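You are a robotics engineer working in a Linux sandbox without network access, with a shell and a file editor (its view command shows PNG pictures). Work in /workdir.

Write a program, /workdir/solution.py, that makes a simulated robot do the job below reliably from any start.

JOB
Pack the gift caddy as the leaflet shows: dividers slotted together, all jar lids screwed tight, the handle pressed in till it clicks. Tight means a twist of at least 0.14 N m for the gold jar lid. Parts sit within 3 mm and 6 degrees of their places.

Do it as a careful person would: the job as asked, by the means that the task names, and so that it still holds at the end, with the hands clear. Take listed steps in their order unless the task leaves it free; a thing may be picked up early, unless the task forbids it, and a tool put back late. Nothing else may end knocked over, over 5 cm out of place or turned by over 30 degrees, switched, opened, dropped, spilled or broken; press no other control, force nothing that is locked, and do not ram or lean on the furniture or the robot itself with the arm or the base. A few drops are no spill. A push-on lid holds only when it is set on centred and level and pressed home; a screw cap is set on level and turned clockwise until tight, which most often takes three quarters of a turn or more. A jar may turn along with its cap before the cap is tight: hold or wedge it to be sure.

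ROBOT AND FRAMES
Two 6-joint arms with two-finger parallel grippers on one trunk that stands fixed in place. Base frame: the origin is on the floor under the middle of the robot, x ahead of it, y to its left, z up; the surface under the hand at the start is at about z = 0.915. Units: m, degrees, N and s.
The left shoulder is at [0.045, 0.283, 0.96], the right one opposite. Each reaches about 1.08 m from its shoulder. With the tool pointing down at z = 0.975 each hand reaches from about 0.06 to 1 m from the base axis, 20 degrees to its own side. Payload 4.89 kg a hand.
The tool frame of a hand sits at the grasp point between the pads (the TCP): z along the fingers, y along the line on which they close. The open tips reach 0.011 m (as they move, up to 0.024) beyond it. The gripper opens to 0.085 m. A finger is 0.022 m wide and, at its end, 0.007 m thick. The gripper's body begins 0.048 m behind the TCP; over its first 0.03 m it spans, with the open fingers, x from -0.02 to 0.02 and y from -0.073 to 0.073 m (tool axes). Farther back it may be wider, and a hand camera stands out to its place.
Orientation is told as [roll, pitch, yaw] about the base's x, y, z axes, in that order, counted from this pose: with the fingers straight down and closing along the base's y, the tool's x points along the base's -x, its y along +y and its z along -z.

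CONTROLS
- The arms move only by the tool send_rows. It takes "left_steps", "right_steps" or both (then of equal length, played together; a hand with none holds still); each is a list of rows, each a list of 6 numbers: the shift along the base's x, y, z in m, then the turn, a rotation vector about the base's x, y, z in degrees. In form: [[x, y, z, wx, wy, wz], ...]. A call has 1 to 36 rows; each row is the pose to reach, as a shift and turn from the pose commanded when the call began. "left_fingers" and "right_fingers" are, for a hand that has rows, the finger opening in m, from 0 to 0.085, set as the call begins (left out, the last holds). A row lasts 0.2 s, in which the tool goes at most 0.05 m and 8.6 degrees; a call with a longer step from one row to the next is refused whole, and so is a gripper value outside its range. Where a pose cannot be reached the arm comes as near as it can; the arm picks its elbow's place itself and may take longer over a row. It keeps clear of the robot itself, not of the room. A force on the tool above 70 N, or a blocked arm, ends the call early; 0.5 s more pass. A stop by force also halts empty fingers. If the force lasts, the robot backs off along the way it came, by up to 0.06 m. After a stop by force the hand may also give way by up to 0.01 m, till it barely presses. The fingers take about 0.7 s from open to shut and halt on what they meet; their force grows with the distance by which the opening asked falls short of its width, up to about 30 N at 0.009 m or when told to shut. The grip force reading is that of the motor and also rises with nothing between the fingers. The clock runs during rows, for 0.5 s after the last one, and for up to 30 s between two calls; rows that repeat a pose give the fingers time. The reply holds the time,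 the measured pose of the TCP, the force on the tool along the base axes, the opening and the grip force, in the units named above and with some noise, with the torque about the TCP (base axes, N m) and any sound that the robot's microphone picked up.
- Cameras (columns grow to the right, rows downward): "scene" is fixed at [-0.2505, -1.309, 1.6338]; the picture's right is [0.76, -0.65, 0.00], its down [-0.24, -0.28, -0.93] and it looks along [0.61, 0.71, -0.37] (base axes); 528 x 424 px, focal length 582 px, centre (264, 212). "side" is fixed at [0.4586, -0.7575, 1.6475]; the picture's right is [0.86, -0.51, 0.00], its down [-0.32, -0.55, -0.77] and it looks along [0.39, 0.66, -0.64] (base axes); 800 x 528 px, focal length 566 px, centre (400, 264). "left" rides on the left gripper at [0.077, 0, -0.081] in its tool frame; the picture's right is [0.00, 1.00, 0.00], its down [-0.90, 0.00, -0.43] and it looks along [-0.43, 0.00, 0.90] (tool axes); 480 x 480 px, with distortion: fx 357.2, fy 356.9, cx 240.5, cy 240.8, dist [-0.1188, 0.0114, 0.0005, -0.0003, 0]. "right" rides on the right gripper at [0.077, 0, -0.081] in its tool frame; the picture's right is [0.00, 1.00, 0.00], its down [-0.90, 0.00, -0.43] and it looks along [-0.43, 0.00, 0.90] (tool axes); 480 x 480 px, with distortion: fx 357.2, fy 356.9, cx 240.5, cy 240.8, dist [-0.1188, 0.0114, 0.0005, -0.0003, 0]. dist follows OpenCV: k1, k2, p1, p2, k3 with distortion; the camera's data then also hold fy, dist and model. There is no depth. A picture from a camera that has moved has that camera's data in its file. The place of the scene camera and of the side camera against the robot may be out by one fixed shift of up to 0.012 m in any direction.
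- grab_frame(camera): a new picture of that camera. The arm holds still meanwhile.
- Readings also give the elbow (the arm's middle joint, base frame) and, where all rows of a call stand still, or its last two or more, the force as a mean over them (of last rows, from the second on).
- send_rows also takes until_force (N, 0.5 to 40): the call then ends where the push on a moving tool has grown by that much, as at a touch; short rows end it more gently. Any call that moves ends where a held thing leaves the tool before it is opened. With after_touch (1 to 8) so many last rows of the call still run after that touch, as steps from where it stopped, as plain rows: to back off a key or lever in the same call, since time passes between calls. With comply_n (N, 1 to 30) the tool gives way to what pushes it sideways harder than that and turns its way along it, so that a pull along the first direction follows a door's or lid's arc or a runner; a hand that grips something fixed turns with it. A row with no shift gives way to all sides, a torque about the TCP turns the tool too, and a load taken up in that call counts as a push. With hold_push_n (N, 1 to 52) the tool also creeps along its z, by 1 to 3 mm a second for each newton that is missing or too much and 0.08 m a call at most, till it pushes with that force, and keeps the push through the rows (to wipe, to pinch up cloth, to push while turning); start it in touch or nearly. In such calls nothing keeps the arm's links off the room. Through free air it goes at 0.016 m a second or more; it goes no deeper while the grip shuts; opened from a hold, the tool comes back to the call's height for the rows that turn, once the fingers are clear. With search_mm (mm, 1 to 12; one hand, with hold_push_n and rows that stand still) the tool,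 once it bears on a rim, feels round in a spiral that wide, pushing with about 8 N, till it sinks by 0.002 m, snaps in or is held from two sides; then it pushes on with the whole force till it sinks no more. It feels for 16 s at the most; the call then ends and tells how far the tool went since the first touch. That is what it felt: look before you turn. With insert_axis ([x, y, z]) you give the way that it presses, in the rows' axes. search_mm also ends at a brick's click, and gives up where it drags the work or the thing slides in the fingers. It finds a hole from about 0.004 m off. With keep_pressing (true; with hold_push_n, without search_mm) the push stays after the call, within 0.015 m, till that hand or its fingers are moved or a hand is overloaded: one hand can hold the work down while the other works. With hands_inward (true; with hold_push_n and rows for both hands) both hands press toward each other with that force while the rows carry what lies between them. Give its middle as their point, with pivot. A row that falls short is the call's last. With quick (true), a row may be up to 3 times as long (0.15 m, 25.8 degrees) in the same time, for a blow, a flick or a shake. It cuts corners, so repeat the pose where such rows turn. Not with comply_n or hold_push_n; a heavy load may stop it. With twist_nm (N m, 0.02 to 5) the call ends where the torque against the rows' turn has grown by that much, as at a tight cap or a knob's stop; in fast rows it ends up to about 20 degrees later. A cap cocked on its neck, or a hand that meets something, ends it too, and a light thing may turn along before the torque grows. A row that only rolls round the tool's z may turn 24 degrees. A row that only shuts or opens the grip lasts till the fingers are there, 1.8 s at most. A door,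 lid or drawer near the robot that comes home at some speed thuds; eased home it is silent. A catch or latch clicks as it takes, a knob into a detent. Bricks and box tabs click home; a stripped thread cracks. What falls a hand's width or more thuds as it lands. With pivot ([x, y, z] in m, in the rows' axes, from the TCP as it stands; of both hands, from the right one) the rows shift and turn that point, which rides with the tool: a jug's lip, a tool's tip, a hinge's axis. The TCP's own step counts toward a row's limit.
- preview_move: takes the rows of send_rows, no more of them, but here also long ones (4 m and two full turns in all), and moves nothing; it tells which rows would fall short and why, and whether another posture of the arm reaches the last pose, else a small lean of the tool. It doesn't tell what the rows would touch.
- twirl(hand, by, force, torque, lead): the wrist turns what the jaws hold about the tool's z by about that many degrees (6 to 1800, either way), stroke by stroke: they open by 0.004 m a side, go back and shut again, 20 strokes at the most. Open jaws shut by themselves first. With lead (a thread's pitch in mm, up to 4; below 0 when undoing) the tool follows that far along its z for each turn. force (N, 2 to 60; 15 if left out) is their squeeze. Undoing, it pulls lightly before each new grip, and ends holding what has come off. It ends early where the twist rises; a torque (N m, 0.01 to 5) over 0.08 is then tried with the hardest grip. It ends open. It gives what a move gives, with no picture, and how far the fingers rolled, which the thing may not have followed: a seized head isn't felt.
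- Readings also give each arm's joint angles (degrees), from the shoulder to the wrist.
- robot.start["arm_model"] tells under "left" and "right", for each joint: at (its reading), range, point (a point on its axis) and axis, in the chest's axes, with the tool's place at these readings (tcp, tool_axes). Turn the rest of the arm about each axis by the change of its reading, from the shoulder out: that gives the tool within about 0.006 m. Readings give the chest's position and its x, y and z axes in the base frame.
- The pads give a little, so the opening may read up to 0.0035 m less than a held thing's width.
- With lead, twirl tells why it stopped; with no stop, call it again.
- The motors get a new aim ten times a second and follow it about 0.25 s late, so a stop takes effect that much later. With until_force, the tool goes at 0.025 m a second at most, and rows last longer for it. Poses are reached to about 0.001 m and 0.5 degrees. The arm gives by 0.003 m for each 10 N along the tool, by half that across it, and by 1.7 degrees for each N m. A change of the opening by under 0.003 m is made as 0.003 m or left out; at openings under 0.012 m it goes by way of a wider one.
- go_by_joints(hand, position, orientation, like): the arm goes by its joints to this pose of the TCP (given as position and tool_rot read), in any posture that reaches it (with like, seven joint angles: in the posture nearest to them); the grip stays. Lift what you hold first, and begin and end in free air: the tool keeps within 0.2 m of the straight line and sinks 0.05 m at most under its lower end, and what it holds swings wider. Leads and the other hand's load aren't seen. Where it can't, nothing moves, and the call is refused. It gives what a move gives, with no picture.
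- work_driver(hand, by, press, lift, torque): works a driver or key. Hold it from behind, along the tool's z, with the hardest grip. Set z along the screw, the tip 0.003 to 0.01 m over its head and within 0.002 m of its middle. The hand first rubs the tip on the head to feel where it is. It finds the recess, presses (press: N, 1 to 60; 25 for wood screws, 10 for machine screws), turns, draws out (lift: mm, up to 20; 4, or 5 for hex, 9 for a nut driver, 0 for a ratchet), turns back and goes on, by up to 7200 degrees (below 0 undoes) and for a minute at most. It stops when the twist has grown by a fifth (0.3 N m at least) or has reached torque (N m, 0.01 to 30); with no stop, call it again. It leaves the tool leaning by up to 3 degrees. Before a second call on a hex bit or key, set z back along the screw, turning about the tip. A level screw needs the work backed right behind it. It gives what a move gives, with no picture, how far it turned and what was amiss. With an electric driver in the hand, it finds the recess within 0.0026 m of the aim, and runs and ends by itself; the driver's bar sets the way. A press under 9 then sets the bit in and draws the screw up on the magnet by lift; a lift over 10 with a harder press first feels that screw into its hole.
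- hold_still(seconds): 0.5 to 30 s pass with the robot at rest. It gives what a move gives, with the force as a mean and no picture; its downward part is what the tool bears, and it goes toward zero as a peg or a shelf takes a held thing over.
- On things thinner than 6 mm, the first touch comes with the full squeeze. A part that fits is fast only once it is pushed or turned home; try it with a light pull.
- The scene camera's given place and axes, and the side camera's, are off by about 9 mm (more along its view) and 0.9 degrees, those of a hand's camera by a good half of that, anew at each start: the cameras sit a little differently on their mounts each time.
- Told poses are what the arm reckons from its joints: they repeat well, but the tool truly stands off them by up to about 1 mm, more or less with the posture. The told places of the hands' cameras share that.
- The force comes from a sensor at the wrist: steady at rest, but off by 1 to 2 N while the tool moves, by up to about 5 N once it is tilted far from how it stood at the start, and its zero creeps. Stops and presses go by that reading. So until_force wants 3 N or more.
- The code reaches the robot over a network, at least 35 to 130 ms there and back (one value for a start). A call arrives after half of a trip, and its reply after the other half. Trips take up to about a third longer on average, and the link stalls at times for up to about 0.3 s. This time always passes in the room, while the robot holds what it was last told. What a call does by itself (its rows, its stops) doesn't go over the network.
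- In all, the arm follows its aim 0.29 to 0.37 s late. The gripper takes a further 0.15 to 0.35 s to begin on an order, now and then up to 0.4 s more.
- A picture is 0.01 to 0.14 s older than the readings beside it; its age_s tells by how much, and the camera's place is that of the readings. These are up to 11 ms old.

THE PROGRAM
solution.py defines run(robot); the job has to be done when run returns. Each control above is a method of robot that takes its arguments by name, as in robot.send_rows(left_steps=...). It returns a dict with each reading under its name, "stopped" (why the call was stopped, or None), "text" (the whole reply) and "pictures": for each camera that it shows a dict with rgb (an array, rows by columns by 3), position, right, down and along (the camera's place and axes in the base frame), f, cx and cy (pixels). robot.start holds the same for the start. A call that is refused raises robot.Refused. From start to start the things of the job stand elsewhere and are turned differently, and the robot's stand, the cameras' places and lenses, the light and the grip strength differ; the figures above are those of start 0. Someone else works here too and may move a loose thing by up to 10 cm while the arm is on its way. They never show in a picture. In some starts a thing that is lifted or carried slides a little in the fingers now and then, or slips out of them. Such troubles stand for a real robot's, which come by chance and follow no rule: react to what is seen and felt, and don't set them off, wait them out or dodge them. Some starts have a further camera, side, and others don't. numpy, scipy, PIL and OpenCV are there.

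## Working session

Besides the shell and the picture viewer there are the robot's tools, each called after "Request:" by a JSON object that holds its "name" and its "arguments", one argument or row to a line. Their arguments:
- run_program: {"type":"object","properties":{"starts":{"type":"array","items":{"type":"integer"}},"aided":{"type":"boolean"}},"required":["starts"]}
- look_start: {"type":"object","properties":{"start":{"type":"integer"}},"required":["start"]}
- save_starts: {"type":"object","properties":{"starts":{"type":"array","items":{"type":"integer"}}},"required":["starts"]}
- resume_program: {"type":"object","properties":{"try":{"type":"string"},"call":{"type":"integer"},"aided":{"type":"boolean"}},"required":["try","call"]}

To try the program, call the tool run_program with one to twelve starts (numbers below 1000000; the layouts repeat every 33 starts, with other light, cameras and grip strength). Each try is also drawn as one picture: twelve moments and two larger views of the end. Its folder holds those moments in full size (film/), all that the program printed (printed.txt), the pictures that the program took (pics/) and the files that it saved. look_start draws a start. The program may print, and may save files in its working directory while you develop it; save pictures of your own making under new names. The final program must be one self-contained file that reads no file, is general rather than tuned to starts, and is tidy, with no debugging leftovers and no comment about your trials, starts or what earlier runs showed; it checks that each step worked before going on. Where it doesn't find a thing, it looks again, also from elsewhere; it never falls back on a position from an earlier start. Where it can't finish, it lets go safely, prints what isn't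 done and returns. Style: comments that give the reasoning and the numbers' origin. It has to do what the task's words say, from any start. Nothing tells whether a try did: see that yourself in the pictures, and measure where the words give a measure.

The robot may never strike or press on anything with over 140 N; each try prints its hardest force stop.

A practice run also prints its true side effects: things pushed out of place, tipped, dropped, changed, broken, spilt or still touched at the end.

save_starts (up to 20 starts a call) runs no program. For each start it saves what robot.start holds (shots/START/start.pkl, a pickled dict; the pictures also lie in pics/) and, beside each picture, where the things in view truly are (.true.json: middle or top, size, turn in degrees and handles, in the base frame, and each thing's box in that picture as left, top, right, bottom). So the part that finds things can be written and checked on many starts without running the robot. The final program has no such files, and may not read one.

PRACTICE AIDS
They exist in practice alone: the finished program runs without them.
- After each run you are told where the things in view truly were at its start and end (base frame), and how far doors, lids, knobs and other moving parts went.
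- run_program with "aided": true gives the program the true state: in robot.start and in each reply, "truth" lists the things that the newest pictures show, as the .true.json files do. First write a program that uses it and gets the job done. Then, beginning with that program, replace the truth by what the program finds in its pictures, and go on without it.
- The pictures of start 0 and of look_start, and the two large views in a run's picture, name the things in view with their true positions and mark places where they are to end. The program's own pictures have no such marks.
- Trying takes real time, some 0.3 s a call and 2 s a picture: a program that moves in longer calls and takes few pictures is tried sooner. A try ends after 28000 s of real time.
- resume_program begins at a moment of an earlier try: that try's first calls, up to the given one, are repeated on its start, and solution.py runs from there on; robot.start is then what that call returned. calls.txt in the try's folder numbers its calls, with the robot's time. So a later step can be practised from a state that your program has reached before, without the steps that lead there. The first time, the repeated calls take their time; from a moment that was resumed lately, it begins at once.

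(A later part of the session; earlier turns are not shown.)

```bash
cd /workdir && cat dev/p10_motion.py dev/p20_view.py
```

```text
import contextlib
import itertools
from collections import namedtuple
from functools import lru_cache

import cv2
import numpy as np
from scipy.optimize import least_squares
from scipy.spatial.transform import Rotation

cv2.setNumThreads(1)        # the pictures are too small for threads to pay

# ---------------------------------------------------------------------------------------------
# Frames and motion
# ---------------------------------------------------------------------------------------------

COUNTER = 0.915                               # height of the work top, from the task
DOWN = np.diag([-1.0, 1.0, -1.0])             # tool axes (columns) at roll = pitch = yaw = 0
UP = np.array([0.0, 0.0, 1.0])
CAMERA_AT = np.array([0.077, 0.0, -0.081])    # hand camera in the tool frame, from the task
CAMERA_ALONG = np.array([-0.4305, 0.0, 0.9026])
OPEN = 0.085
LOST = "left the tool"                        # how a call tells that the fingers lost their hold


class Trouble(Exception):
    """A step did not work; the caller may try it again."""


def vec(*values):
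    return np.array(values, float)


def unit(v):
    return v / np.linalg.norm(v)


def turn(rotvec_deg):
    return Rotation.from_rotvec(np.radians(rotvec_deg)).as_matrix()


def rotvec(R):
    return Rotation.from_matrix(R).as_rotvec(degrees=True)


def about_z(deg):
    return turn([0.0, 0.0, deg])


def heading(deg):
    return vec(np.cos(np.radians(deg)), np.sin(np.radians(deg)), 0.0)


def bearing(v):
    return float(np.degrees(np.arctan2(v[1], v[0])))


def wrap(deg, period=360.0):
    return (deg + period / 2) % period - period / 2


def tool(yaw, lean=(0.0, 0.0, 0.0)):
    """Tool axes: fingers down, turned by yaw, then leaned by a level rotation vector."""
    return turn(lean) @ about_z(yaw) @ DOWN


def yaw_and_lean(R):
    """The inverse of tool()."""
    axis = np.cross(-UP, R[:, 2])
    size = np.linalg.norm(axis)
    lean = axis / max(size, 1e-12) * np.degrees(np.arctan2(size, -R[2, 2]))
    return bearing(-(turn(-lean) @ R)[:, 0]), lean


def tip_reach(width):
    """How far the finger tips stand beyond the TCP. Each finger swings on a 57 mm link, which
    gives the task's 11 mm when open and 24 mm when shut."""
    return 0.024 - 0.057 + np.sqrt(0.057 ** 2 - (width / 2 - 0.006) ** 2)


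class Pose:
    """A place and axes; calling it takes points from its own frame to the outer one."""

    def __init__(self, p, R=np.eye(3)):
        self.p, self.R = np.array(p, float), R

    def __call__(self, points):
        return self.p + np.asarray(points) @ self.R.T

    def __matmul__(self, other):
        return Pose(self(other.p), self.R @ other.R)

    def local(self, points):
        return (np.asarray(points) - self.p) @ self.R

    def moved(self, shift):
        return Pose(self.p + shift, self.R)

    def turned(self, rotvec_deg, about):
        return Pose(about + turn(rotvec_deg) @ (self.p - about), turn(rotvec_deg) @ self.R)

    def gap(self, other):
        """Distance (m) and angle (degrees) to another pose."""
        return np.linalg.norm(self.p - other.p), np.linalg.norm(rotvec(self.R @ other.R.T))

    @property
    def inverse(self):
        return Pose(-self.p @ self.R, self.R.T)

    @property
    def yaw(self):
        return bearing(self.R[:, 0])

    @property
    def tilt(self):
        return float(np.degrees(np.arccos(np.clip(self.R[2, 2], -1, 1))))


class Arm:
    """One arm with its gripper and camera."""

    def __init__(self, link, name):
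        self.link, self.name = link, name
        self.side = 1.0 if name == "left" else -1.0
        model = link.robot.start["arm_model"][name]
        self.shoulder = np.array(model["point"][0]) + link.robot.start["chest position"]
        self.mount = np.zeros(6)              # the camera's offset from its told place
        self.aim = self.pose                  # the commanded pose, from which rows count
        self.gain = np.ones(3)                # and what evens out its colour cast
        self.load = self.held = None          # the part in the fingers, and its pose in the tool frame
        self.gripped = 0.0                    # the opening at which they met it

    def read(self, key):
        return np.array(self.link.reply[f"{self.name}_{key}"], float)

    @property
    def p(self):
        return self.read("position")

    @property
    def R(self):
        return Rotation.from_euler("xyz", self.read("tool_rot"), degrees=True).as_matrix() @ DOWN

    @property
    def width(self):
        return float(self.read("width"))

    @property
    def force(self):
        return self.read("wrist_force")

    @property
    def torque(self):
        return self.read("ft_torque")

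    @property
    def pose(self):
        return Pose(self.p, self.R)

    def posture(self, pose):
        """(length to spare before the elbow is straight, turn of the last joint) at a pose.
        The link lengths are those of robot.start["arm_model"]: 0.425 + 0.392 m to the wrist,
        which stands 0.134 m beside the arm's plane, then 0.1 m and 0.242 m to the TCP."""
        x, _, z = pose.R.T
        w = pose.p - 0.242 * z - self.shoulder
        out = np.hypot(w[0], w[1])
        if out < 0.25:
            return -1.0, 0.0
        azimuth = bearing(w) + self.side * np.degrees(np.arcsin(0.134 / out))
        link = unit(np.cross(z, heading(azimuth + 90)))
        wrist = w - 0.1 * link
        spare = 0.817 - np.hypot(wrist @ heading(azimuth), wrist[2])
        return spare, np.degrees(np.arctan2(-x @ np.cross(link, z), -x @ link))

    def reaches(self, pose, spare=0.006):
        left, roll = self.posture(pose)
        return left >= spare and abs(roll) < 165     # the joint ends at 175 degrees

    def within_reach(self, pose):
        """The pose, leaned outward about the finger tips as far as its distance calls for."""
        axis = unit(np.cross(pose.p - self.shoulder, UP))
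        for lean in range(0, 50, 2):
            leaned = pose.turned(lean * axis, pose([0, 0, 0.02]))
            if self.posture(leaned)[0] >= 0.012:
                return leaned
        raise Trouble(f"the {self.name} arm does not reach {np.round(pose.p, 2)}")

    def send(self, rows, fingers=None, **options):
        args = {f"{self.name}_steps": [[float(x) for x in row] for row in rows]}
        if fingers is not None:
            args[f"{self.name}_fingers"] = float(np.clip(fingers, 0.0, OPEN))
        stopped = self.link.call("send_rows", **args, **options)["stopped"]
        # The commanded pose is not told. The arm settles anywhere within about 0.7 mm and 0.4
        # degrees of it, so a reading corrects the reckoning by a third only, unless the call
        # ended elsewhere than its rows said.
        aim = Pose(self.aim.p + rows[-1][:3], turn(rows[-1][3:]) @ self.aim.R)
        miss, twist = aim.gap(self.pose)
        trust = 1.0 if stopped or miss > 0.002 or twist > 1.2 else 0.33
        self.aim = Pose(aim.p + trust * (self.p - aim.p), turn(trust * rotvec(self.R @ aim.R.T)) @ aim.R)
        if self.load:
            part = self.load
            part.pose = self.pose @ self.held
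            if (stopped and LOST in stopped) or self.width < max(self.gripped - 0.006, 0.001):
                self.load = None
                raise Trouble(f"the {part.name} slipped out of the hand")
        return stopped

    def line(self, start, goal, via=(), step=0.04, sweep_step=7.0):
        """The poses, one for each row, from a start by way of some points to a goal.
        The yaw runs the way round that keeps the last joint inside its range."""
        corners = np.array([start.p, *via, goal.p])
        along = np.r_[0, np.cumsum(np.linalg.norm(np.diff(corners, axis=0), axis=1) + 1e-9)]
        (yaw0, lean0), (yaw1, lean1) = yaw_and_lean(start.R), yaw_and_lean(goal.R)
        roll = self.posture(goal)[1] - self.posture(start)[1]
        sweep = roll + wrap(yaw1 - yaw0 - roll)
        # A row may turn 8.6 degrees; the ramps below make the fastest row 1.25 times the mean.
        count = 1.25 * max(along[-1] / step, (abs(sweep) + np.linalg.norm(lean1 - lean0)) / sweep_step)
        count = max(int(np.ceil(count)), 1)
        t = np.arange(1, count + 1) / count
        t = np.where(t < 0.2, t * t / 0.32, np.where(t > 0.8, 1 - (1 - t) ** 2 / 0.32, 1.25 * t - 0.125))
        return [Pose([np.interp(s * along[-1], along, c) for c in corners.T],
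                     tool(yaw0 + s * sweep, lean0 + s * (lean1 - lean0))) for s in t]

    def follow(self, poses, fingers=None, **options):
        """Goes through the poses and rests at the last; gives the reason for a stop, if any."""
        poses = [*poses, poses[-1]]
        while poses:
            # A call takes 36 rows, and has to stay under half a turn for a rotation vector to be clear.
            chunk = list(itertools.takewhile(lambda pose: pose.gap(self.aim)[1] < 140, poses[:36]))
            rows = [np.r_[pose.p - self.aim.p, rotvec(pose.R @ self.aim.R.T)] for pose in chunk]
            stopped = self.send(rows, fingers, **options)
            if stopped and LOST in stopped:     # empty fingers leaving what they pressed on
                done = int(np.argmin([np.dot(pose.gap(self.aim), (1, 0.005)) for pose in chunk]))
                poses = poses[done:]
            elif stopped:
                return stopped
            else:
                poses, fingers = poses[len(chunk):], None
        return None

    def path(self, goal, via=(), fingers=None, step=0.04, sweep_step=7.0, **options):
        return self.follow(self.line(self.aim, goal, via, step, sweep_step), fingers, **options)

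    def arrive(self, goal, stopped):
        """Makes sure that a move through free air has ended at its goal."""
        if not stopped and (self.pose.gap(goal)[0] > 0.002 or self.pose.gap(goal)[1] > 1.2):
            stopped = self.path(goal)
        if stopped or self.pose.gap(goal)[0] > 0.004:
            raise Trouble(f"the {self.name} arm did not get to {np.round(goal.p, 2)}: {stopped}")

    def go(self, goal, via=(), fingers=None, step=0.04):
        self.arrive(goal, self.path(goal, via, fingers, step))

    def feel(self, goal, step, force=4.0):
        """A slow move that ends at a touch. Gives how far short of the goal that was, or None."""
        stopped = self.path(goal, step=step, until_force=force)
        return self.pose.gap(goal)[0] if stopped else None

    def press(self, force, angle=0.0, **options):
        """Pushes along the fingers and, once the push has built up, turns clockwise by an angle.
        At 4 degrees a row, a stop by twist comes no more than 7 degrees late."""
        turns = [0] * 7 + list(np.linspace(0, angle, int(np.ceil(angle / 4)) + 1))
        stopped = self.send([np.r_[0, 0, 0, a * self.R[:, 2]] for a in turns], hold_push_n=force, **options)
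        # The push stays on till the hand is moved; the arm has given by 3 mm for each 10 N.
        self.aim = self.pose.moved(0.0003 * force * self.R[:, 2])
        return stopped

    def fingers(self, width):
        self.send([np.zeros(6)] * 2, width)
        return self.width

    def let_go(self, width):
        self.load = None
        self.fingers(width)

    def picture(self):
        shot = self.link.robot.grab_frame(camera=self.name)["pictures"][self.name]
        return View(shot, self)


class Link:
    """The robot, with its newest readings."""

    def __init__(self, robot):
        self.robot, self.reply = robot, robot.start
        self.snapped = False        # whether the microphone has heard a push fit go home

    def call(self, control, **args):
        try:
            self.reply = getattr(self.robot, control)(**args)
        except self.robot.Refused as refusal:
            raise Trouble(f"the robot refused a move: {refusal}") from refusal
        self.snapped |= "heard: snap" in self.reply["text"]
        return self.reply


# ---------------------------------------------------------------------------------------------
# Pictures
# ---------------------------------------------------------------------------------------------

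# Each camera's colours are scaled so that the counter comes out as COUNTER_RGB. A colour is a list
# of boxes in the logarithms of (brightness, red / green, blue / green), with 20 added to each
# channel against the grain; the boxes span what lit and shaded faces show in the hand cameras.
COUNTER_RGB = vec(190, 160, 125)
COLOURS = {
    "pine": [((4.0, 5.15), (0.24, 0.45), (-0.72, -0.30))],
    "card": [((3.5, 5.0), (0.42, 0.90), (-0.25, 0.30))],
    "walnut": [((3.5, 4.58), (0.12, 0.48), (-0.45, 0.02))],
    "gold": [((4.2, 5.8), (0.05, 0.39), (-1.40, -0.55)), ((5.3, 6.0), (-0.30, 0.25), (-0.70, 0.25))],
    "tea": [((4.0, 5.4), (-0.60, 0.06), (0.13, 0.90))],
    "cocoa": [((4.0, 5.3), (-0.90, -0.17), (-0.32, 0.12))],
    "maple": [((3.9, 4.90), (0.36, 0.80), (-1.30, -0.20))],
    "honey": [((4.5, 5.3), (0.10, 0.34), (-2.20, -0.62))],
    "strawberry": [((3.9, 5.0), (0.58, 1.60), (-0.40, 0.10))],
    "apricot": [((4.48, 5.3), (0.37, 0.66), (-2.20, -0.45))],
    "blueberry": [((3.7, 4.75), (0.12, 0.65), (0.07, 0.80))],
    "mint": [((3.9, 5.0), (-0.60, -0.04), (-1.20, -0.35))],
    "heart": [((3.7, 5.2), (0.62, 1.80), (-0.50, 0.25))],
}


class View:
    """A hand camera's picture with the geometry to go between pixels and the base frame."""

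    def __init__(self, shot, arm):
        self.rgb = np.asarray(shot["rgb"])[..., :3].astype(np.uint8)
        self.told_p = np.array(shot["position"], float)
        axes = np.array([shot["right"], shot["down"], shot["along"]], float).T
        self.told_axes = Rotation.from_matrix(axes).as_matrix()
        self.K = vec([shot["f"], 0, shot["cx"]], [0, shot["fy"], shot["cy"]], [0, 0, 1])
        self.dist = np.array(shot["dist"], float)
        self.tool_p, self.tool_R, self.width = arm.p, arm.R, arm.width
        self.set_mount(arm.mount)
        self.gain, self.weight = arm.gain, 1.0
        self.clear = self.outside_fingers()
        # For edges: brightness, and colour differences that shadows and speckle hardly change.
        smooth = cv2.GaussianBlur(self.rgb.astype(np.float32), (0, 0), 0.7)
        self.smooth = np.round(smooth).astype(np.uint8)
        r, g, b = np.moveaxis(np.log(smooth + 25), -1, 0)
        self.tones = np.dstack([smooth.mean(-1), 120 * (r - g), 90 * (b - g)]).astype(np.float32)

    def set_mount(self, mount):
        self.p = self.told_p + self.told_axes @ mount[:3]
        self.axes = self.told_axes @ turn(mount[3:])

    def move(self, by):
        self.p, self.axes = by(self.p), by.R @ self.axes

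    def project(self, points):
        """Pixels of points; those far outside the lens's field come out off the picture."""
        c = (points - self.p) @ self.axes
        depth = np.maximum(c[..., 2], 1e-3)
        x, y = c[..., 0] / depth, c[..., 1] / depth
        r2 = np.minimum(x * x + y * y, 2.0)
        k1, k2, p1, p2, k3 = self.dist
        radial = 1 + r2 * (k1 + r2 * (k2 + r2 * k3))
        u = x * radial + 2 * p1 * x * y + p2 * (r2 + 2 * x * x)
        v = y * radial + 2 * p2 * x * y + p1 * (r2 + 2 * y * y)
        return np.stack([u * self.K[0, 0] + self.K[0, 2], v * self.K[1, 1] + self.K[1, 2]], -1)

    def rays(self, pixels):
        flat = cv2.undistortPointsIter(np.array(pixels, float).reshape(-1, 1, 2), self.K, self.dist,
                                       None, None, (cv2.TERM_CRITERIA_COUNT, 12, 0))[:, 0]
        return np.c_[flat, np.ones(len(flat))] @ self.axes.T

    def on_level(self, pixels, z):
        """Where the pixels' rays meet the level plane at height z."""
        rays = self.rays(pixels)
        return self.p + rays * ((z - self.p[2]) / np.minimum(rays[:, 2:], -1e-3))

    def outside_fingers(self):
        """Mask of the pixels that the camera's own gripper leaves free."""
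        hidden = np.zeros(self.rgb.shape[:2], np.uint8)
        tip = tip_reach(self.width)
        # Cuts through a finger, as the pictures show it: (behind the tip, half width, thickness).
        cuts = [(0.0, 0.011, 0.007), (0.007, 0.011, 0.012), (0.028, 0.013, 0.016),
                (0.042, 0.019, 0.030), (0.065, 0.019, 0.050), (0.085, 0.019, 0.060)]
        for side in (-1, 1):
            for pair in zip(cuts, cuts[1:]):
                corners = vec(*[(x * half, side * (self.width / 2 + y * thick), tip - back)
                                for back, half, thick in pair for x in (-1, 1) for y in (0, 1)])
                pixels = self.project(self.tool_p + corners @ self.tool_R.T)
                cv2.fillConvexPoly(hidden, cv2.convexHull(np.round(pixels).astype(np.int32)), 1)
        return (cv2.dilate(hidden, np.ones((7, 7), np.uint8)) == 0).astype(np.float32)

    def sample(self, image, pixels):
        """Bilinear values of a picture-sized array at pixels of any shape; 0 outside."""
        flat = np.clip(pixels, -9, 2000).reshape(-1, 2).astype(np.float32)
        padded = np.pad(flat, ((0, -len(flat) % 512), (0, 0))).reshape(-1, 512, 2)
        values = cv2.remap(image, padded, None, cv2.INTER_LINEAR)
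        return values.reshape(-1, *image.shape[2:])[:len(flat)].reshape(pixels.shape[:-1] + image.shape[2:])

    def sees(self, points):
        return self.sample(self.clear, self.project(points)) > 0.99

    def likeness(self, colour, pixels):
        """How well the pixels fit one of COLOURS, from 0 to 1."""
        r, g, b = np.moveaxis(self.sample(self.smooth, pixels) * np.float32(self.gain) + 20, -1, 0)
        values = np.log([(r + g + b) / 3, r / g, b / g])
        fits = [np.prod([np.clip(0.5 + np.minimum(v - lo, hi - v) / soft, 0, 1)
                         for v, (lo, hi), soft in zip(values, box, (0.25, 0.1, 0.14))], 0)
                for box in COLOURS[colour]]
        return np.max(fits, 0)


def level_grid(centre, half, step, z):
    """Points of a level square, indexed [x, y]."""
    ticks = np.arange(-half, half + step / 2, step)
    x, y = np.meshgrid(centre[0] + ticks, centre[1] + ticks, indexing="ij")
    return np.stack([x, y, np.full_like(x, z)], -1)


def speckle(view, grid):
    """The picture laid onto a grid with only its fine pattern left, and where it is valid."""
    pixels = view.project(grid)
    grey = np.log(view.sample(view.rgb.mean(-1, dtype=np.float32), pixels) + 10)
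    fine = cv2.GaussianBlur(grey, (0, 0), 1.0) - cv2.GaussianBlur(grey, (0, 0), 5.0)
    return fine, view.sample(view.clear, pixels) > 0.99


def peak_offset(a, b, c):
    """Where a parabola through three equally spaced values peaks, from the middle one."""
    return np.clip(0.5 * (a - c) / np.minimum(a - 2 * b + c, -1e-9), -0.5, 0.5)


def speckle_matches(one, other, grid, search):
    """Pixel pairs that show the same spot of the counter in two views."""
    (a, a_valid), (b, b_valid) = speckle(one, grid), speckle(other, grid)
    half, pairs = 20, []
    edge = half + search
    for i in range(edge, len(grid) - edge, 24):
        for j in range(edge, len(grid) - edge, 24):
            patch = np.s_[i - half:i + half + 1, j - half:j + half + 1]
            # Speckle is faint; a strong pattern is the edge of something that stands up.
            if not (a_valid[patch].all() and b_valid[patch].all()) or np.abs(a[patch]).max() > 0.2:
                continue
            score = cv2.matchTemplate(b[i - edge:i + edge + 1, j - edge:j + edge + 1], a[patch],
                                      cv2.TM_CCOEFF_NORMED)
            r, c = np.unravel_index(score.argmax(), score.shape)
            if score[r, c] > 0.65 and 0 < r < 2 * search and 0 < c < 2 * search:
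                shift = vec(r - search + peak_offset(*score[r - 1:r + 2, c]),
                            c - search + peak_offset(*score[r, c - 1:c + 2]), 0)
                pairs.append([grid[i, j], grid[i, j] + shift * (grid[1, 0, 0] - grid[0, 0, 0])])
    pairs = np.array(pairs).reshape(-1, 2, 3)
    return one.project(pairs[:, 0]), other.project(pairs[:, 1])


def solve_mount(views):
    """The camera's offset on its mount: the one with which all views lay the counter's speckle
    on the same spots. Returns it with the remaining misfit (m) and the number of matches."""
    centre = np.mean([v.tool_p for v in views], 0)
    grid = level_grid(centre, 0.15, 0.0006, COUNTER)
    x = np.zeros(7)                                   # shift, turn, height of the counter
    spread = vec(0.005, 0.005, 0.005, 0.6, 0.6, 0.6, 0.001)     # the task's error figures
    for search in (34, 6):                            # 20 mm covers twice the mount's error
        sets = [(a, b, *speckle_matches(a, b, grid, search))
                for k, a in enumerate(views) for b in views[k + 1:]]
        sets = [s for s in sets if len(s[2])]
        if sum(len(s[2]) for s in sets) < 60:
            return x[:6], np.inf, 0

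        def misfit(x):
            for v in views:
                v.set_mount(x[:6])
            gaps = [(a.on_level(pa, COUNTER + x[6]) - b.on_level(pb, COUNTER + x[6]))[:, :2]
                    for a, b, pa, pb in sets]
            return np.r_[np.concatenate(gaps).ravel() / 0.0002, x / spread]

        x = least_squares(misfit, x, loss="soft_l1", x_scale=spread).x
        gaps = misfit(x)[:-7] * 0.0002
    return x[:6], float(np.median(np.abs(gaps))), len(gaps) // 2


def counter_gain(views):
    """The factors that bring the counter under the views' tools to COUNTER_RGB."""
    grid = level_grid(np.mean([v.tool_p for v in views], 0), 0.1, 0.005, COUNTER).reshape(-1, 3)
    seen = [v.sample(v.rgb, v.project(grid[v.sees(grid)])) for v in views]
    return COUNTER_RGB / np.median(np.concatenate(seen), 0)
```

```bash
cd /workdir && cat dev/p30_shapes.py dev/p40_fit.py dev/p50_search.py
```

```text
# ---------------------------------------------------------------------------------------------
# Shapes. Each stands on z = 0 of its own frame; labels and the caddy's heart face its -y.
# ---------------------------------------------------------------------------------------------

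class Boxes:
    """A shape made of boxes, each given as (x0, x1, y0, y1, z0, z1) in mm."""

    def __init__(self, boxes, spacing=0.004):
        boxes = np.array(boxes, float) / 1000
        self.lo, self.hi = boxes[:, 0::2], boxes[:, 1::2]
        self.height = self.hi[:, 2].max()
        self.middle = (self.lo.min(0) + self.hi.max(0)) / 2
        self.radius = np.linalg.norm(self.hi.max(0) - self.middle)
        points, tangents, faces = [], [], []
        eye = np.eye(3)
        for lo, hi in zip(self.lo, self.hi):
            mid, half = (lo + hi) / 2, (hi - lo) / 2
            ticks = [(np.arange(n) + 0.5) / n * 2 - 1 for n in np.ceil(2 * half / spacing).astype(int)]
            for k in range(3):
                i, j = (k + 1) % 3, (k + 2) % 3
                for a in (-1, 1):
                    for b in (-1, 1):
                        line = mid + half * (a * eye[i] + b * eye[j] + ticks[k][:, None] * eye[k])
                        # Where another box touches, the edge is no outer edge of the whole.
                        line = line[~self.inside(line + 1e-4 * (a * eye[i] - b * eye[j]))
                                    & ~self.inside(line - 1e-4 * (a * eye[i] - b * eye[j]))]
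                        points.append(line)
                        tangents.append(np.tile(eye[k], (len(line), 1)))
                    u, v = [g.reshape(-1, 1) for g in np.meshgrid(ticks[i][::2], ticks[j][::2])]
                    faces.append(mid + half * (a * eye[k] + u * eye[i] + v * eye[j]))
        self.points, self.tangents = np.concatenate(points), np.concatenate(tangents)
        self.faces = np.concatenate(faces)
        self.hull = np.array([corner for box in boxes for corner in itertools.product(*box.reshape(3, 2))])

    def inside(self, points):
        return ((points[..., None, :] > self.lo) & (points[..., None, :] < self.hi)).all(-1).any(-1)

    def distance(self, points):
        """From each point to the nearest box; below 0 inside."""
        out = np.maximum(self.lo - points[:, None], points[:, None] - self.hi)
        return (np.linalg.norm(np.maximum(out, 0), axis=-1) + np.minimum(out.max(-1), 0)).min(-1)

    def hides(self, points, eye):
        """Whether the shape lies between each point and the eye (slab test)."""
        ray = (eye - points)[:, None] + 1e-12
        t0, t1 = (self.lo + 5e-5 - points[:, None]) / ray, (self.hi - 5e-5 - points[:, None]) / ray
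        enter, leave = np.minimum(t0, t1).max(-1), np.maximum(t0, t1).min(-1)
        return ((enter < leave) & (leave > 0) & (enter < 1)).any(-1)

    def edges(self, eye):
        shown = ~self.hides(self.points, eye)
        return self.points[shown], self.tangents[shown]


class Turned:
    """A round shape, given by its outline as (radius, height) in mm from the foot to the top.
    The rings listed in `marked` show as edges even where they are not on the silhouette."""

    def __init__(self, outline, marked, spacing=0.003):
        self.outline, self.marked, self.spacing = np.array(outline, float) / 1000, marked, spacing
        self.height = self.outline[:, 1].max()
        self.middle = vec(0, 0, self.height / 2)
        self.radius = np.linalg.norm(self.outline - self.middle[1:], axis=1).max()
        closed = np.r_[[[0, self.outline[0, 1]]], self.outline, [[0, self.outline[-1, 1]]]]
        self.strips = list(zip(closed, closed[1:]))
        self.normals = [unit(vec(b[1] - a[1], a[0] - b[0])) for a, b in self.strips]
        self.faces = np.concatenate([self.ring(*(a + (b - a) * t), 2 * spacing)[0] for a, b in self.strips
                                     for t in self.ticks(a, b, 2 * spacing)])
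        self.points = self.hull = np.concatenate([self.ring(r, z, 0.004)[0] for r, z in self.outline])

    @staticmethod
    def ticks(a, b, spacing):
        count = int(np.ceil(np.linalg.norm(b - a) / spacing))
        return (np.arange(count) + 0.5) / count

    @staticmethod
    def ring(r, z, spacing):
        angle = np.linspace(0, 2 * np.pi, int(np.ceil(2 * np.pi * r / spacing)), endpoint=False)
        c, s = np.cos(angle), np.sin(angle)
        return np.c_[r * c, r * s, z + 0 * c], np.c_[-s, c, 0 * c]

    def inside(self, points):
        radius = np.interp(points[..., 2], self.outline[:, 1], self.outline[:, 0], 0, 0)
        return np.hypot(points[..., 0], points[..., 1]) < radius - 2e-4

    def distance(self, points):
        """From each point to the cylinder round the shape; below 0 inside."""
        return np.maximum(np.hypot(points[:, 0], points[:, 1]) - self.outline[:, 0].max(),
                          np.abs(points[:, 2] - self.middle[2]) - self.middle[2])

    def hides(self, points, eye):
        ray = eye - points
        ray /= np.linalg.norm(ray, axis=1, keepdims=True)
        nearest = ((self.middle - points) * ray).sum(1, keepdims=True)
        steps = np.maximum(nearest + np.linspace(-0.6, 0.6, 50) * max(self.height, 0.05), 0.002)
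        return self.inside(points[:, None] + steps[..., None] * ray[:, None]).any(1)

    def edges(self, eye):
        points, tangents = [], []
        for k, (r, z) in enumerate(self.outline):
            ring, along = self.ring(r, z, self.spacing)
            facing = [((eye - ring) * np.c_[ring[:, :2] / r * n[0], n[1] + 0 * ring[:, 2]]).sum(1) > 0
                      for n in self.normals[k:k + 2]]
            keep = (facing[0] | facing[1]) if k in self.marked else (facing[0] ^ facing[1])
            points.append(ring[keep])
            tangents.append(along[keep])
        for (a, b), n in zip(self.strips[1:-1], self.normals[1:-1]):
            # The rays graze a cone where its normal is square to them.
            grazing = (n @ a - n[1] * eye[2]) / (n[0] * np.hypot(eye[0], eye[1]) + 1e-12)
            for sign in (-1, 1) if abs(grazing) < 1 else ():
                out = heading(bearing(eye) + sign * np.degrees(np.arccos(grazing)))
                line = a + (b - a) * self.ticks(a, b, self.spacing)[:, None]
                points.append(line[:, :1] * out + line[:, 1:] * UP)
                tangents.append(np.tile(unit((b - a)[0] * out + (b - a)[1] * UP), (len(line), 1)))
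        points, tangents = np.concatenate(points), np.concatenate(tangents)
        shown = ~self.hides(points, eye)
        return points[shown], tangents[shown]


def mirrored(*boxes):
    """The boxes with their mirror images in x and y, each once."""
    return sorted({(*sorted((a * x0, a * x1)), *sorted((b * y0, b * y1)), z0, z1)
                   for x0, x1, y0, y1, z0, z1 in boxes for a in (-1, 1) for b in (-1, 1)})


# Sizes in mm, measured in rectified hand camera pictures.
CADDY = Boxes(mirrored((-128.6, 128.6, -66.8, 66.8, 0, 8),            # floor
                       (-128.6, 128.6, 60.2, 66.8, 8, 50.3),          # long walls
                       (120.15, 128.6, -60.2, 60.2, 8, 50.3),         # end walls
                       (120.15, 128.6, -16, 16, 50.3, 117.2),         # uprights
                       (120.15, 128.6, 6.4, 16, 117.2, 134.6)))       # their forks
LONG = Boxes(mirrored((-119, 119, -1.5, 1.5, 0, 21), (1.9, 58.1, -1.5, 1.5, 21, 42),
                      (61.9, 119, -1.5, 1.5, 21, 42)), 0.003)
SHORT = Boxes(mirrored((-59, 59, -1.5, 1.5, 21, 41.8), (2, 59, -1.5, 1.5, 0, 21)), 0.003)
HANDLE = Boxes(mirrored((-130.2, 130.2, -5.8, 5.8, 0.5, 14), (130.2, 134, -10.3, 10.3, 0, 15)), 0.003)
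TIN = Boxes([(-22, 22, -22, 22, 0, 63.3), (-23, 23, -23, 23, 63.3, 74.5)], 0.003)
# A jar's clear neck (39.5 mm across, up to 66 mm) hardly shows; the jam inside it does.
JAR = Turned([(21.4, 0), (23.4, 3), (23.4, 47.7), (19.75, 53.4), (17.3, 53.5), (17.3, 59)], (3, 5))
JAR_GLASS = Turned([(23.5, 0), (23.5, 50), (19.75, 54.4), (19.75, 66)], (3,))
BOTTLE = Turned([(20.8, 0), (22.8, 3), (22.8, 51), (10, 70), (10, 76.5), (12, 76.6), (12, 90.3)], (5, 6))
LID = Turned([(22.7, 0), (22.7, 12.6)], (1,))

# ---------------------------------------------------------------------------------------------
# Fitting shapes to pictures
# ---------------------------------------------------------------------------------------------

EDGE_STEP = 5.0     # tone change per pixel that counts as half an edge; grain gives about 1 to 2


def in_sight(points, view, others):
    """Which points the view has in its field, and hidden by none of the (shape, pose) pairs."""
    keep = view.sees(points)
    rays = view.p - points
    rays /= np.linalg.norm(rays, axis=1, keepdims=True)
    for shape, pose in others:
        if shape.inside(pose.local(view.p)):      # the camera's own hand, masked already
            continue
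        offset = pose(shape.middle) - points
        near = keep & ((offset ** 2).sum(1) - (offset * rays).sum(1) ** 2 < shape.radius ** 2)
        if near.any():
            keep[near] = ~shape.hides(pose.local(points[near]), pose.local(view.p))
    return keep


def shown_edges(shape, pose, view, others=()):
    """Points and directions, in the shape's frame, of the edges that the view should show."""
    points, tangents = shape.edges(pose.local(view.p))
    keep = in_sight(pose(points), view, others)
    return points[keep], tangents[keep]


def edge_normals(view, points, tangents):
    """Pixels of edge points with the unit vectors along and across the edge in the picture."""
    pixels = view.project(points)
    along = view.project(points + 1e-4 * tangents) - pixels
    along /= np.linalg.norm(along, axis=1, keepdims=True) + 1e-12
    return pixels, along, along[:, ::-1] * [1, -1]


def nearest_edges(view, points, tangents, reach):
    """Seeks the picture's edge within `reach` pixels across each model edge.
    Gives the pixel found, the direction across the edge and a weight from 0 to 1."""
    pixels, along, across = edge_normals(view, points, tangents)
    offsets = np.arange(-reach - 1, reach + 1.25, 0.5)
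    strip = (pixels[:, None, None] + offsets[:, None, None] * across[:, None, None]
             + np.arange(-2, 2.1)[:, None] * along[:, None, None])
    profile = view.sample(view.tones, strip).mean(2)
    strength = np.linalg.norm(profile[:, 2:] - profile[:, :-2], axis=-1)
    middle, offsets = strength[:, 1:-1], offsets[2:-2]
    peaks = (middle >= strength[:, :-2]) & (middle >= strength[:, 2:])
    merit = peaks * np.sqrt(middle) * np.exp(-0.5 * (offsets / (0.8 * reach)) ** 2)
    rows, best = np.arange(len(points)), merit.argmax(1)
    shift = offsets[best] + 0.5 * peak_offset(*[strength[rows, best + k] for k in range(3)])
    found = middle[rows, best] * peaks[rows, best]
    return pixels + shift[:, None] * across, across, found ** 2 / (found ** 2 + EDGE_STEP ** 2)


def varied(pose, frame, x):
    """The pose turned about the frame's axes by x[3:], and shifted along them by x[:3]."""
    return pose.turned(frame.R @ x[3:], frame.p).moved(frame.R @ x[:3])


def fit(shape, guess, views, spread, others=(), reaches=(5, 3, 2, 2), frame=None):
    """Moves the pose till the shape's edges lie on the pictures' edges. `spread` says how far the
    guess may be off: along each axis of the frame in m, and about each in degrees.
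    Gives the pose and the share of its shown edges that the pictures bear out."""
    spread, frame = np.array(spread, float), frame or Pose(guess(shape.middle))
    x, support = np.zeros(6), 0.0

    def posed(x):
        return varied(guess, frame, x)

    for k, reach in enumerate(reaches):
        pose = posed(x)
        if k % 2 == 0:          # what is hidden changes little from one round to the next
            shown = [(view, *shown_edges(shape, pose, view, others)) for view in views]
        seen = [(view, points, *nearest_edges(view, pose(points), tangents @ pose.R.T, reach))
                for view, points, tangents in shown if len(points) >= 5]
        if not seen:
            return guess, 0.0
        weight = np.concatenate([s[4] for s in seen])
        trust = np.concatenate([np.full(len(s[1]), s[0].weight) for s in seen])

        def gaps(x):
            pose = posed(x)
            return np.concatenate([((v.project(pose(q)) - at) * across).sum(1) for v, q, at, across, _ in seen])

        # The steps are so small that the gaps are linear in them.
        gap, start = gaps(x), x
        slope = np.stack([(gaps(x + step) - gap) / step.sum() for step in np.diag([1e-5] * 3 + [1e-2] * 3)], 1) * spread
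        for _ in range(4):
            left = gap + slope @ ((x - start) / spread)
            # Neighbouring edge points err together, so each counts as if good to 2 pixels only.
            w = trust * weight / (1 + (left / (0.25 * reach)) ** 2) / 2.0 ** 2
            x = x - spread * np.linalg.solve(np.einsum("ni,n,nj->ij", slope, w, slope) + np.eye(6),
                                             (w * left) @ slope + x / spread)
        support = float(np.mean(weight * (np.abs(gaps(x)) < 1.2)))
    return posed(x), support



def lengthwise(shape, pose, views, others, span):
    """A fit hardly notices a shift along a long shape, so the edges that run across it are tried
    at every half millimetre within the span."""
    shifts = np.arange(-span, span + 1e-4, 0.0005)
    merit = -np.abs(shifts)         # decides only where none of those edges is in sight
    for view in views:
        points, tangents = shown_edges(shape, pose, view, others)
        across = np.abs(tangents[:, 0]) < 0.5
        if across.any():
            moved = np.concatenate([points[across] + [shift, 0, 0] for shift in shifts])
            pixels, _, normal = edge_normals(view, pose(moved), np.tile(tangents[across] @ pose.R.T, (len(shifts), 1)))
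            step = ((view.sample(view.tones, pixels + normal / 2) - view.sample(view.tones, pixels - normal / 2)) ** 2).sum(1)
            merit += view.weight * (step / (step + 4 * EDGE_STEP ** 2)).reshape(len(shifts), -1).sum(1)
    return pose.moved(shifts[merit.argmax()] * pose.R[:, 0])

# ---------------------------------------------------------------------------------------------
# Searching the counter
# ---------------------------------------------------------------------------------------------

CELL = 0.002        # grid of the maps; a pixel covers about 1 mm at the distance of an overview
MARGIN = 72         # cells round the searched area, for the caddy's half diagonal
SIGHT = 0.62        # beyond this a pixel covers more than a cell's worth of detail
WAYS = 8            # edge directions told apart


class Maps:
    """The views laid onto level planes. Seen so, a level edge or a point of a thing falls on the
    same cell in every view, and moving the thing only shifts its pattern."""

    def __init__(self, views, lo, hi):
        self.views, self.lo = views, np.array(lo[:2])
        self.count = np.ceil((np.array(hi[:2]) - self.lo) / (2 * CELL)).astype(int) + 1
        self.ticks = [self.lo[k] + CELL * np.arange(-MARGIN, 2 * self.count[k] + MARGIN) for k in (0, 1)]
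        self.layers = {}

    def patches(self, z):
        """For each view: the block of cells round its field, their pixels, and which it sees."""
        border = vec(*[(u, v) for u in (0, 240, 479) for v in (0, 240, 479)])
        for view in self.views:
            field = np.clip(view.on_level(border, z), view.p - 0.8 * SIGHT, view.p + 0.8 * SIGHT)
            block = tuple(slice(*np.searchsorted(t, (c.min(), c.max()))) for t, c in zip(self.ticks, field.T))
            x, y = np.meshgrid(self.ticks[0][block[0]], self.ticks[1][block[1]], indexing="ij")
            if min(x.shape) > 3:
                grid = np.dstack([x, y, np.full_like(x, z)])
                pixels = view.project(grid).astype(np.float32)
                yield view, block, pixels, view.sample(view.clear, pixels) * (((grid - view.p) ** 2).sum(-1) < SIGHT ** 2)

    def layer(self, z, what):
        """Mean over the views of a colour's likeness, or of the edges that run one way (0 to 255)."""
        if (z, what) not in self.layers:
            kinds = [what] if what in COLOURS else range(WAYS)
            *sums, watchers = np.zeros((len(kinds) + 1, *map(len, self.ticks)), np.float32)
            for view, block, pixels, clear in self.patches(z):
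                watchers[block] += clear
                if what in COLOURS:
                    sums[0][block] += view.likeness(what, pixels) * clear
                    continue
                tones = view.sample(view.tones, pixels)
                dx, dy = [cv2.Sobel(tones, -1, *d, scale=0.125) for d in ((0, 1), (1, 0))]
                xx, yy, xy = [np.einsum("ijk,ijk->ij", a, b) for a, b in ((dx, dx), (dy, dy), (dx, dy))]
                strength = (xx + yy) / (xx + yy + EDGE_STEP ** 2) * cv2.erode(clear, None)
                for k in kinds:
                    c, s, _ = np.float32(heading(180 * k / WAYS + 90))
                    share = (c * c * xx + s * s * yy + 2 * c * s * xy) / (xx + yy + 1e-6)
                    sums[k][block] += cv2.dilate(strength * np.square(share * share * share), None)
            self.layers.update({(z, k): np.uint8(255 * total / np.maximum(watchers, 1)) for k, total in zip(kinds, sums)})
        return self.layers[z, what]

    def mean(self, points, whats, step):
        """For each place of the area: the mean of the layers under the points moved there."""
        total = np.zeros(self.count, np.uint16)
        cells = np.round(points[:, :2] / CELL).astype(int) + MARGIN
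        for (i, j), z, what in zip(cells, np.round(points[:, 2] / step) * step, whats):
            total += self.layer(round(z, 4), what)[i:i + 2 * self.count[0]:2, j:j + 2 * self.count[1]:2]
        return total / np.float32(255 * len(points))

    def likely(self, shape, colour, rest, yaws):
        """Places for a shape that lies as `rest` does, turned by one of the yaws: best first."""
        points, tangents = shape.edges(rest.local(rest(shape.middle) + 5 * UP + [0.01, 0.01, 0]))
        points, tangents = rest(points), tangents @ rest.R.T
        # Low edges are mostly hidden in a slanted view; upright ones are not level.
        keep = (np.abs(tangents[:, 2]) < 0.5) & (points[:, 2] > COUNTER + 0.3 * (points[:, 2].max() - COUNTER))
        pick = np.random.default_rng(0).permutation
        chosen = pick(np.flatnonzero(keep))[:160]
        points, tangents, faces = points[chosen], tangents[chosen], pick(rest(shape.faces))[:100]
        faces = faces + 0.15 * (rest(shape.middle) - faces)
        # Just outside the shape the colour should end; that rules out the borders of large areas.
        lo, hi = faces.min(0) - 0.016, faces.max(0) + 0.016
        round_it = [(1 - t) * lo + t * hi for t in vec(*[c for u in np.linspace(0, 1, 8) for side in (0, 1)
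                                                         for c in ((u, side, 0.5), (side, u, 0.5))])]
        scores = []
        for yaw in yaws:
            Q = about_z(yaw)
            ways = [int(round((bearing(t) + yaw) / 180 * WAYS)) % WAYS for t in tangents]
            inside, outside = [self.mean(p @ Q.T, [colour] * len(p), 0.012) for p in (faces, np.array(round_it))]
            scores.append(self.mean(points @ Q.T, ways, 0.004) * np.sqrt(np.maximum(inside - 0.8 * outside, 0)))
        best, which = np.max(scores, 0), np.argmax(scores, 0)
        while best.max() > 0.1:
            i, j = np.unravel_index(best.argmax(), best.shape)
            yield Pose([*(self.lo + 2 * CELL * vec(i, j)), 0], about_z(yaws[which[i, j]])) @ rest
            best[max(i - 2, 0):i + 3, max(j - 2, 0):j + 3] = 0      # a fit reaches that far


def colour_share(shape, colour, pose, views, others=()):
    """How much of the shape's shown surface has the colour."""
    values, some = [[]], shape.faces[::1 + len(shape.faces) // 250]
    for view in views:
        points = some[~shape.hides(some, pose.local(view.p))]
        points = pose(points + 0.1 * (shape.middle - points))
        points = points[in_sight(points, view, others)]
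        if len(points):
            values.append(view.likeness(colour, view.project(points)))
    values = np.concatenate(values)
    return float(values.sum() / max(len(values), 15))
```

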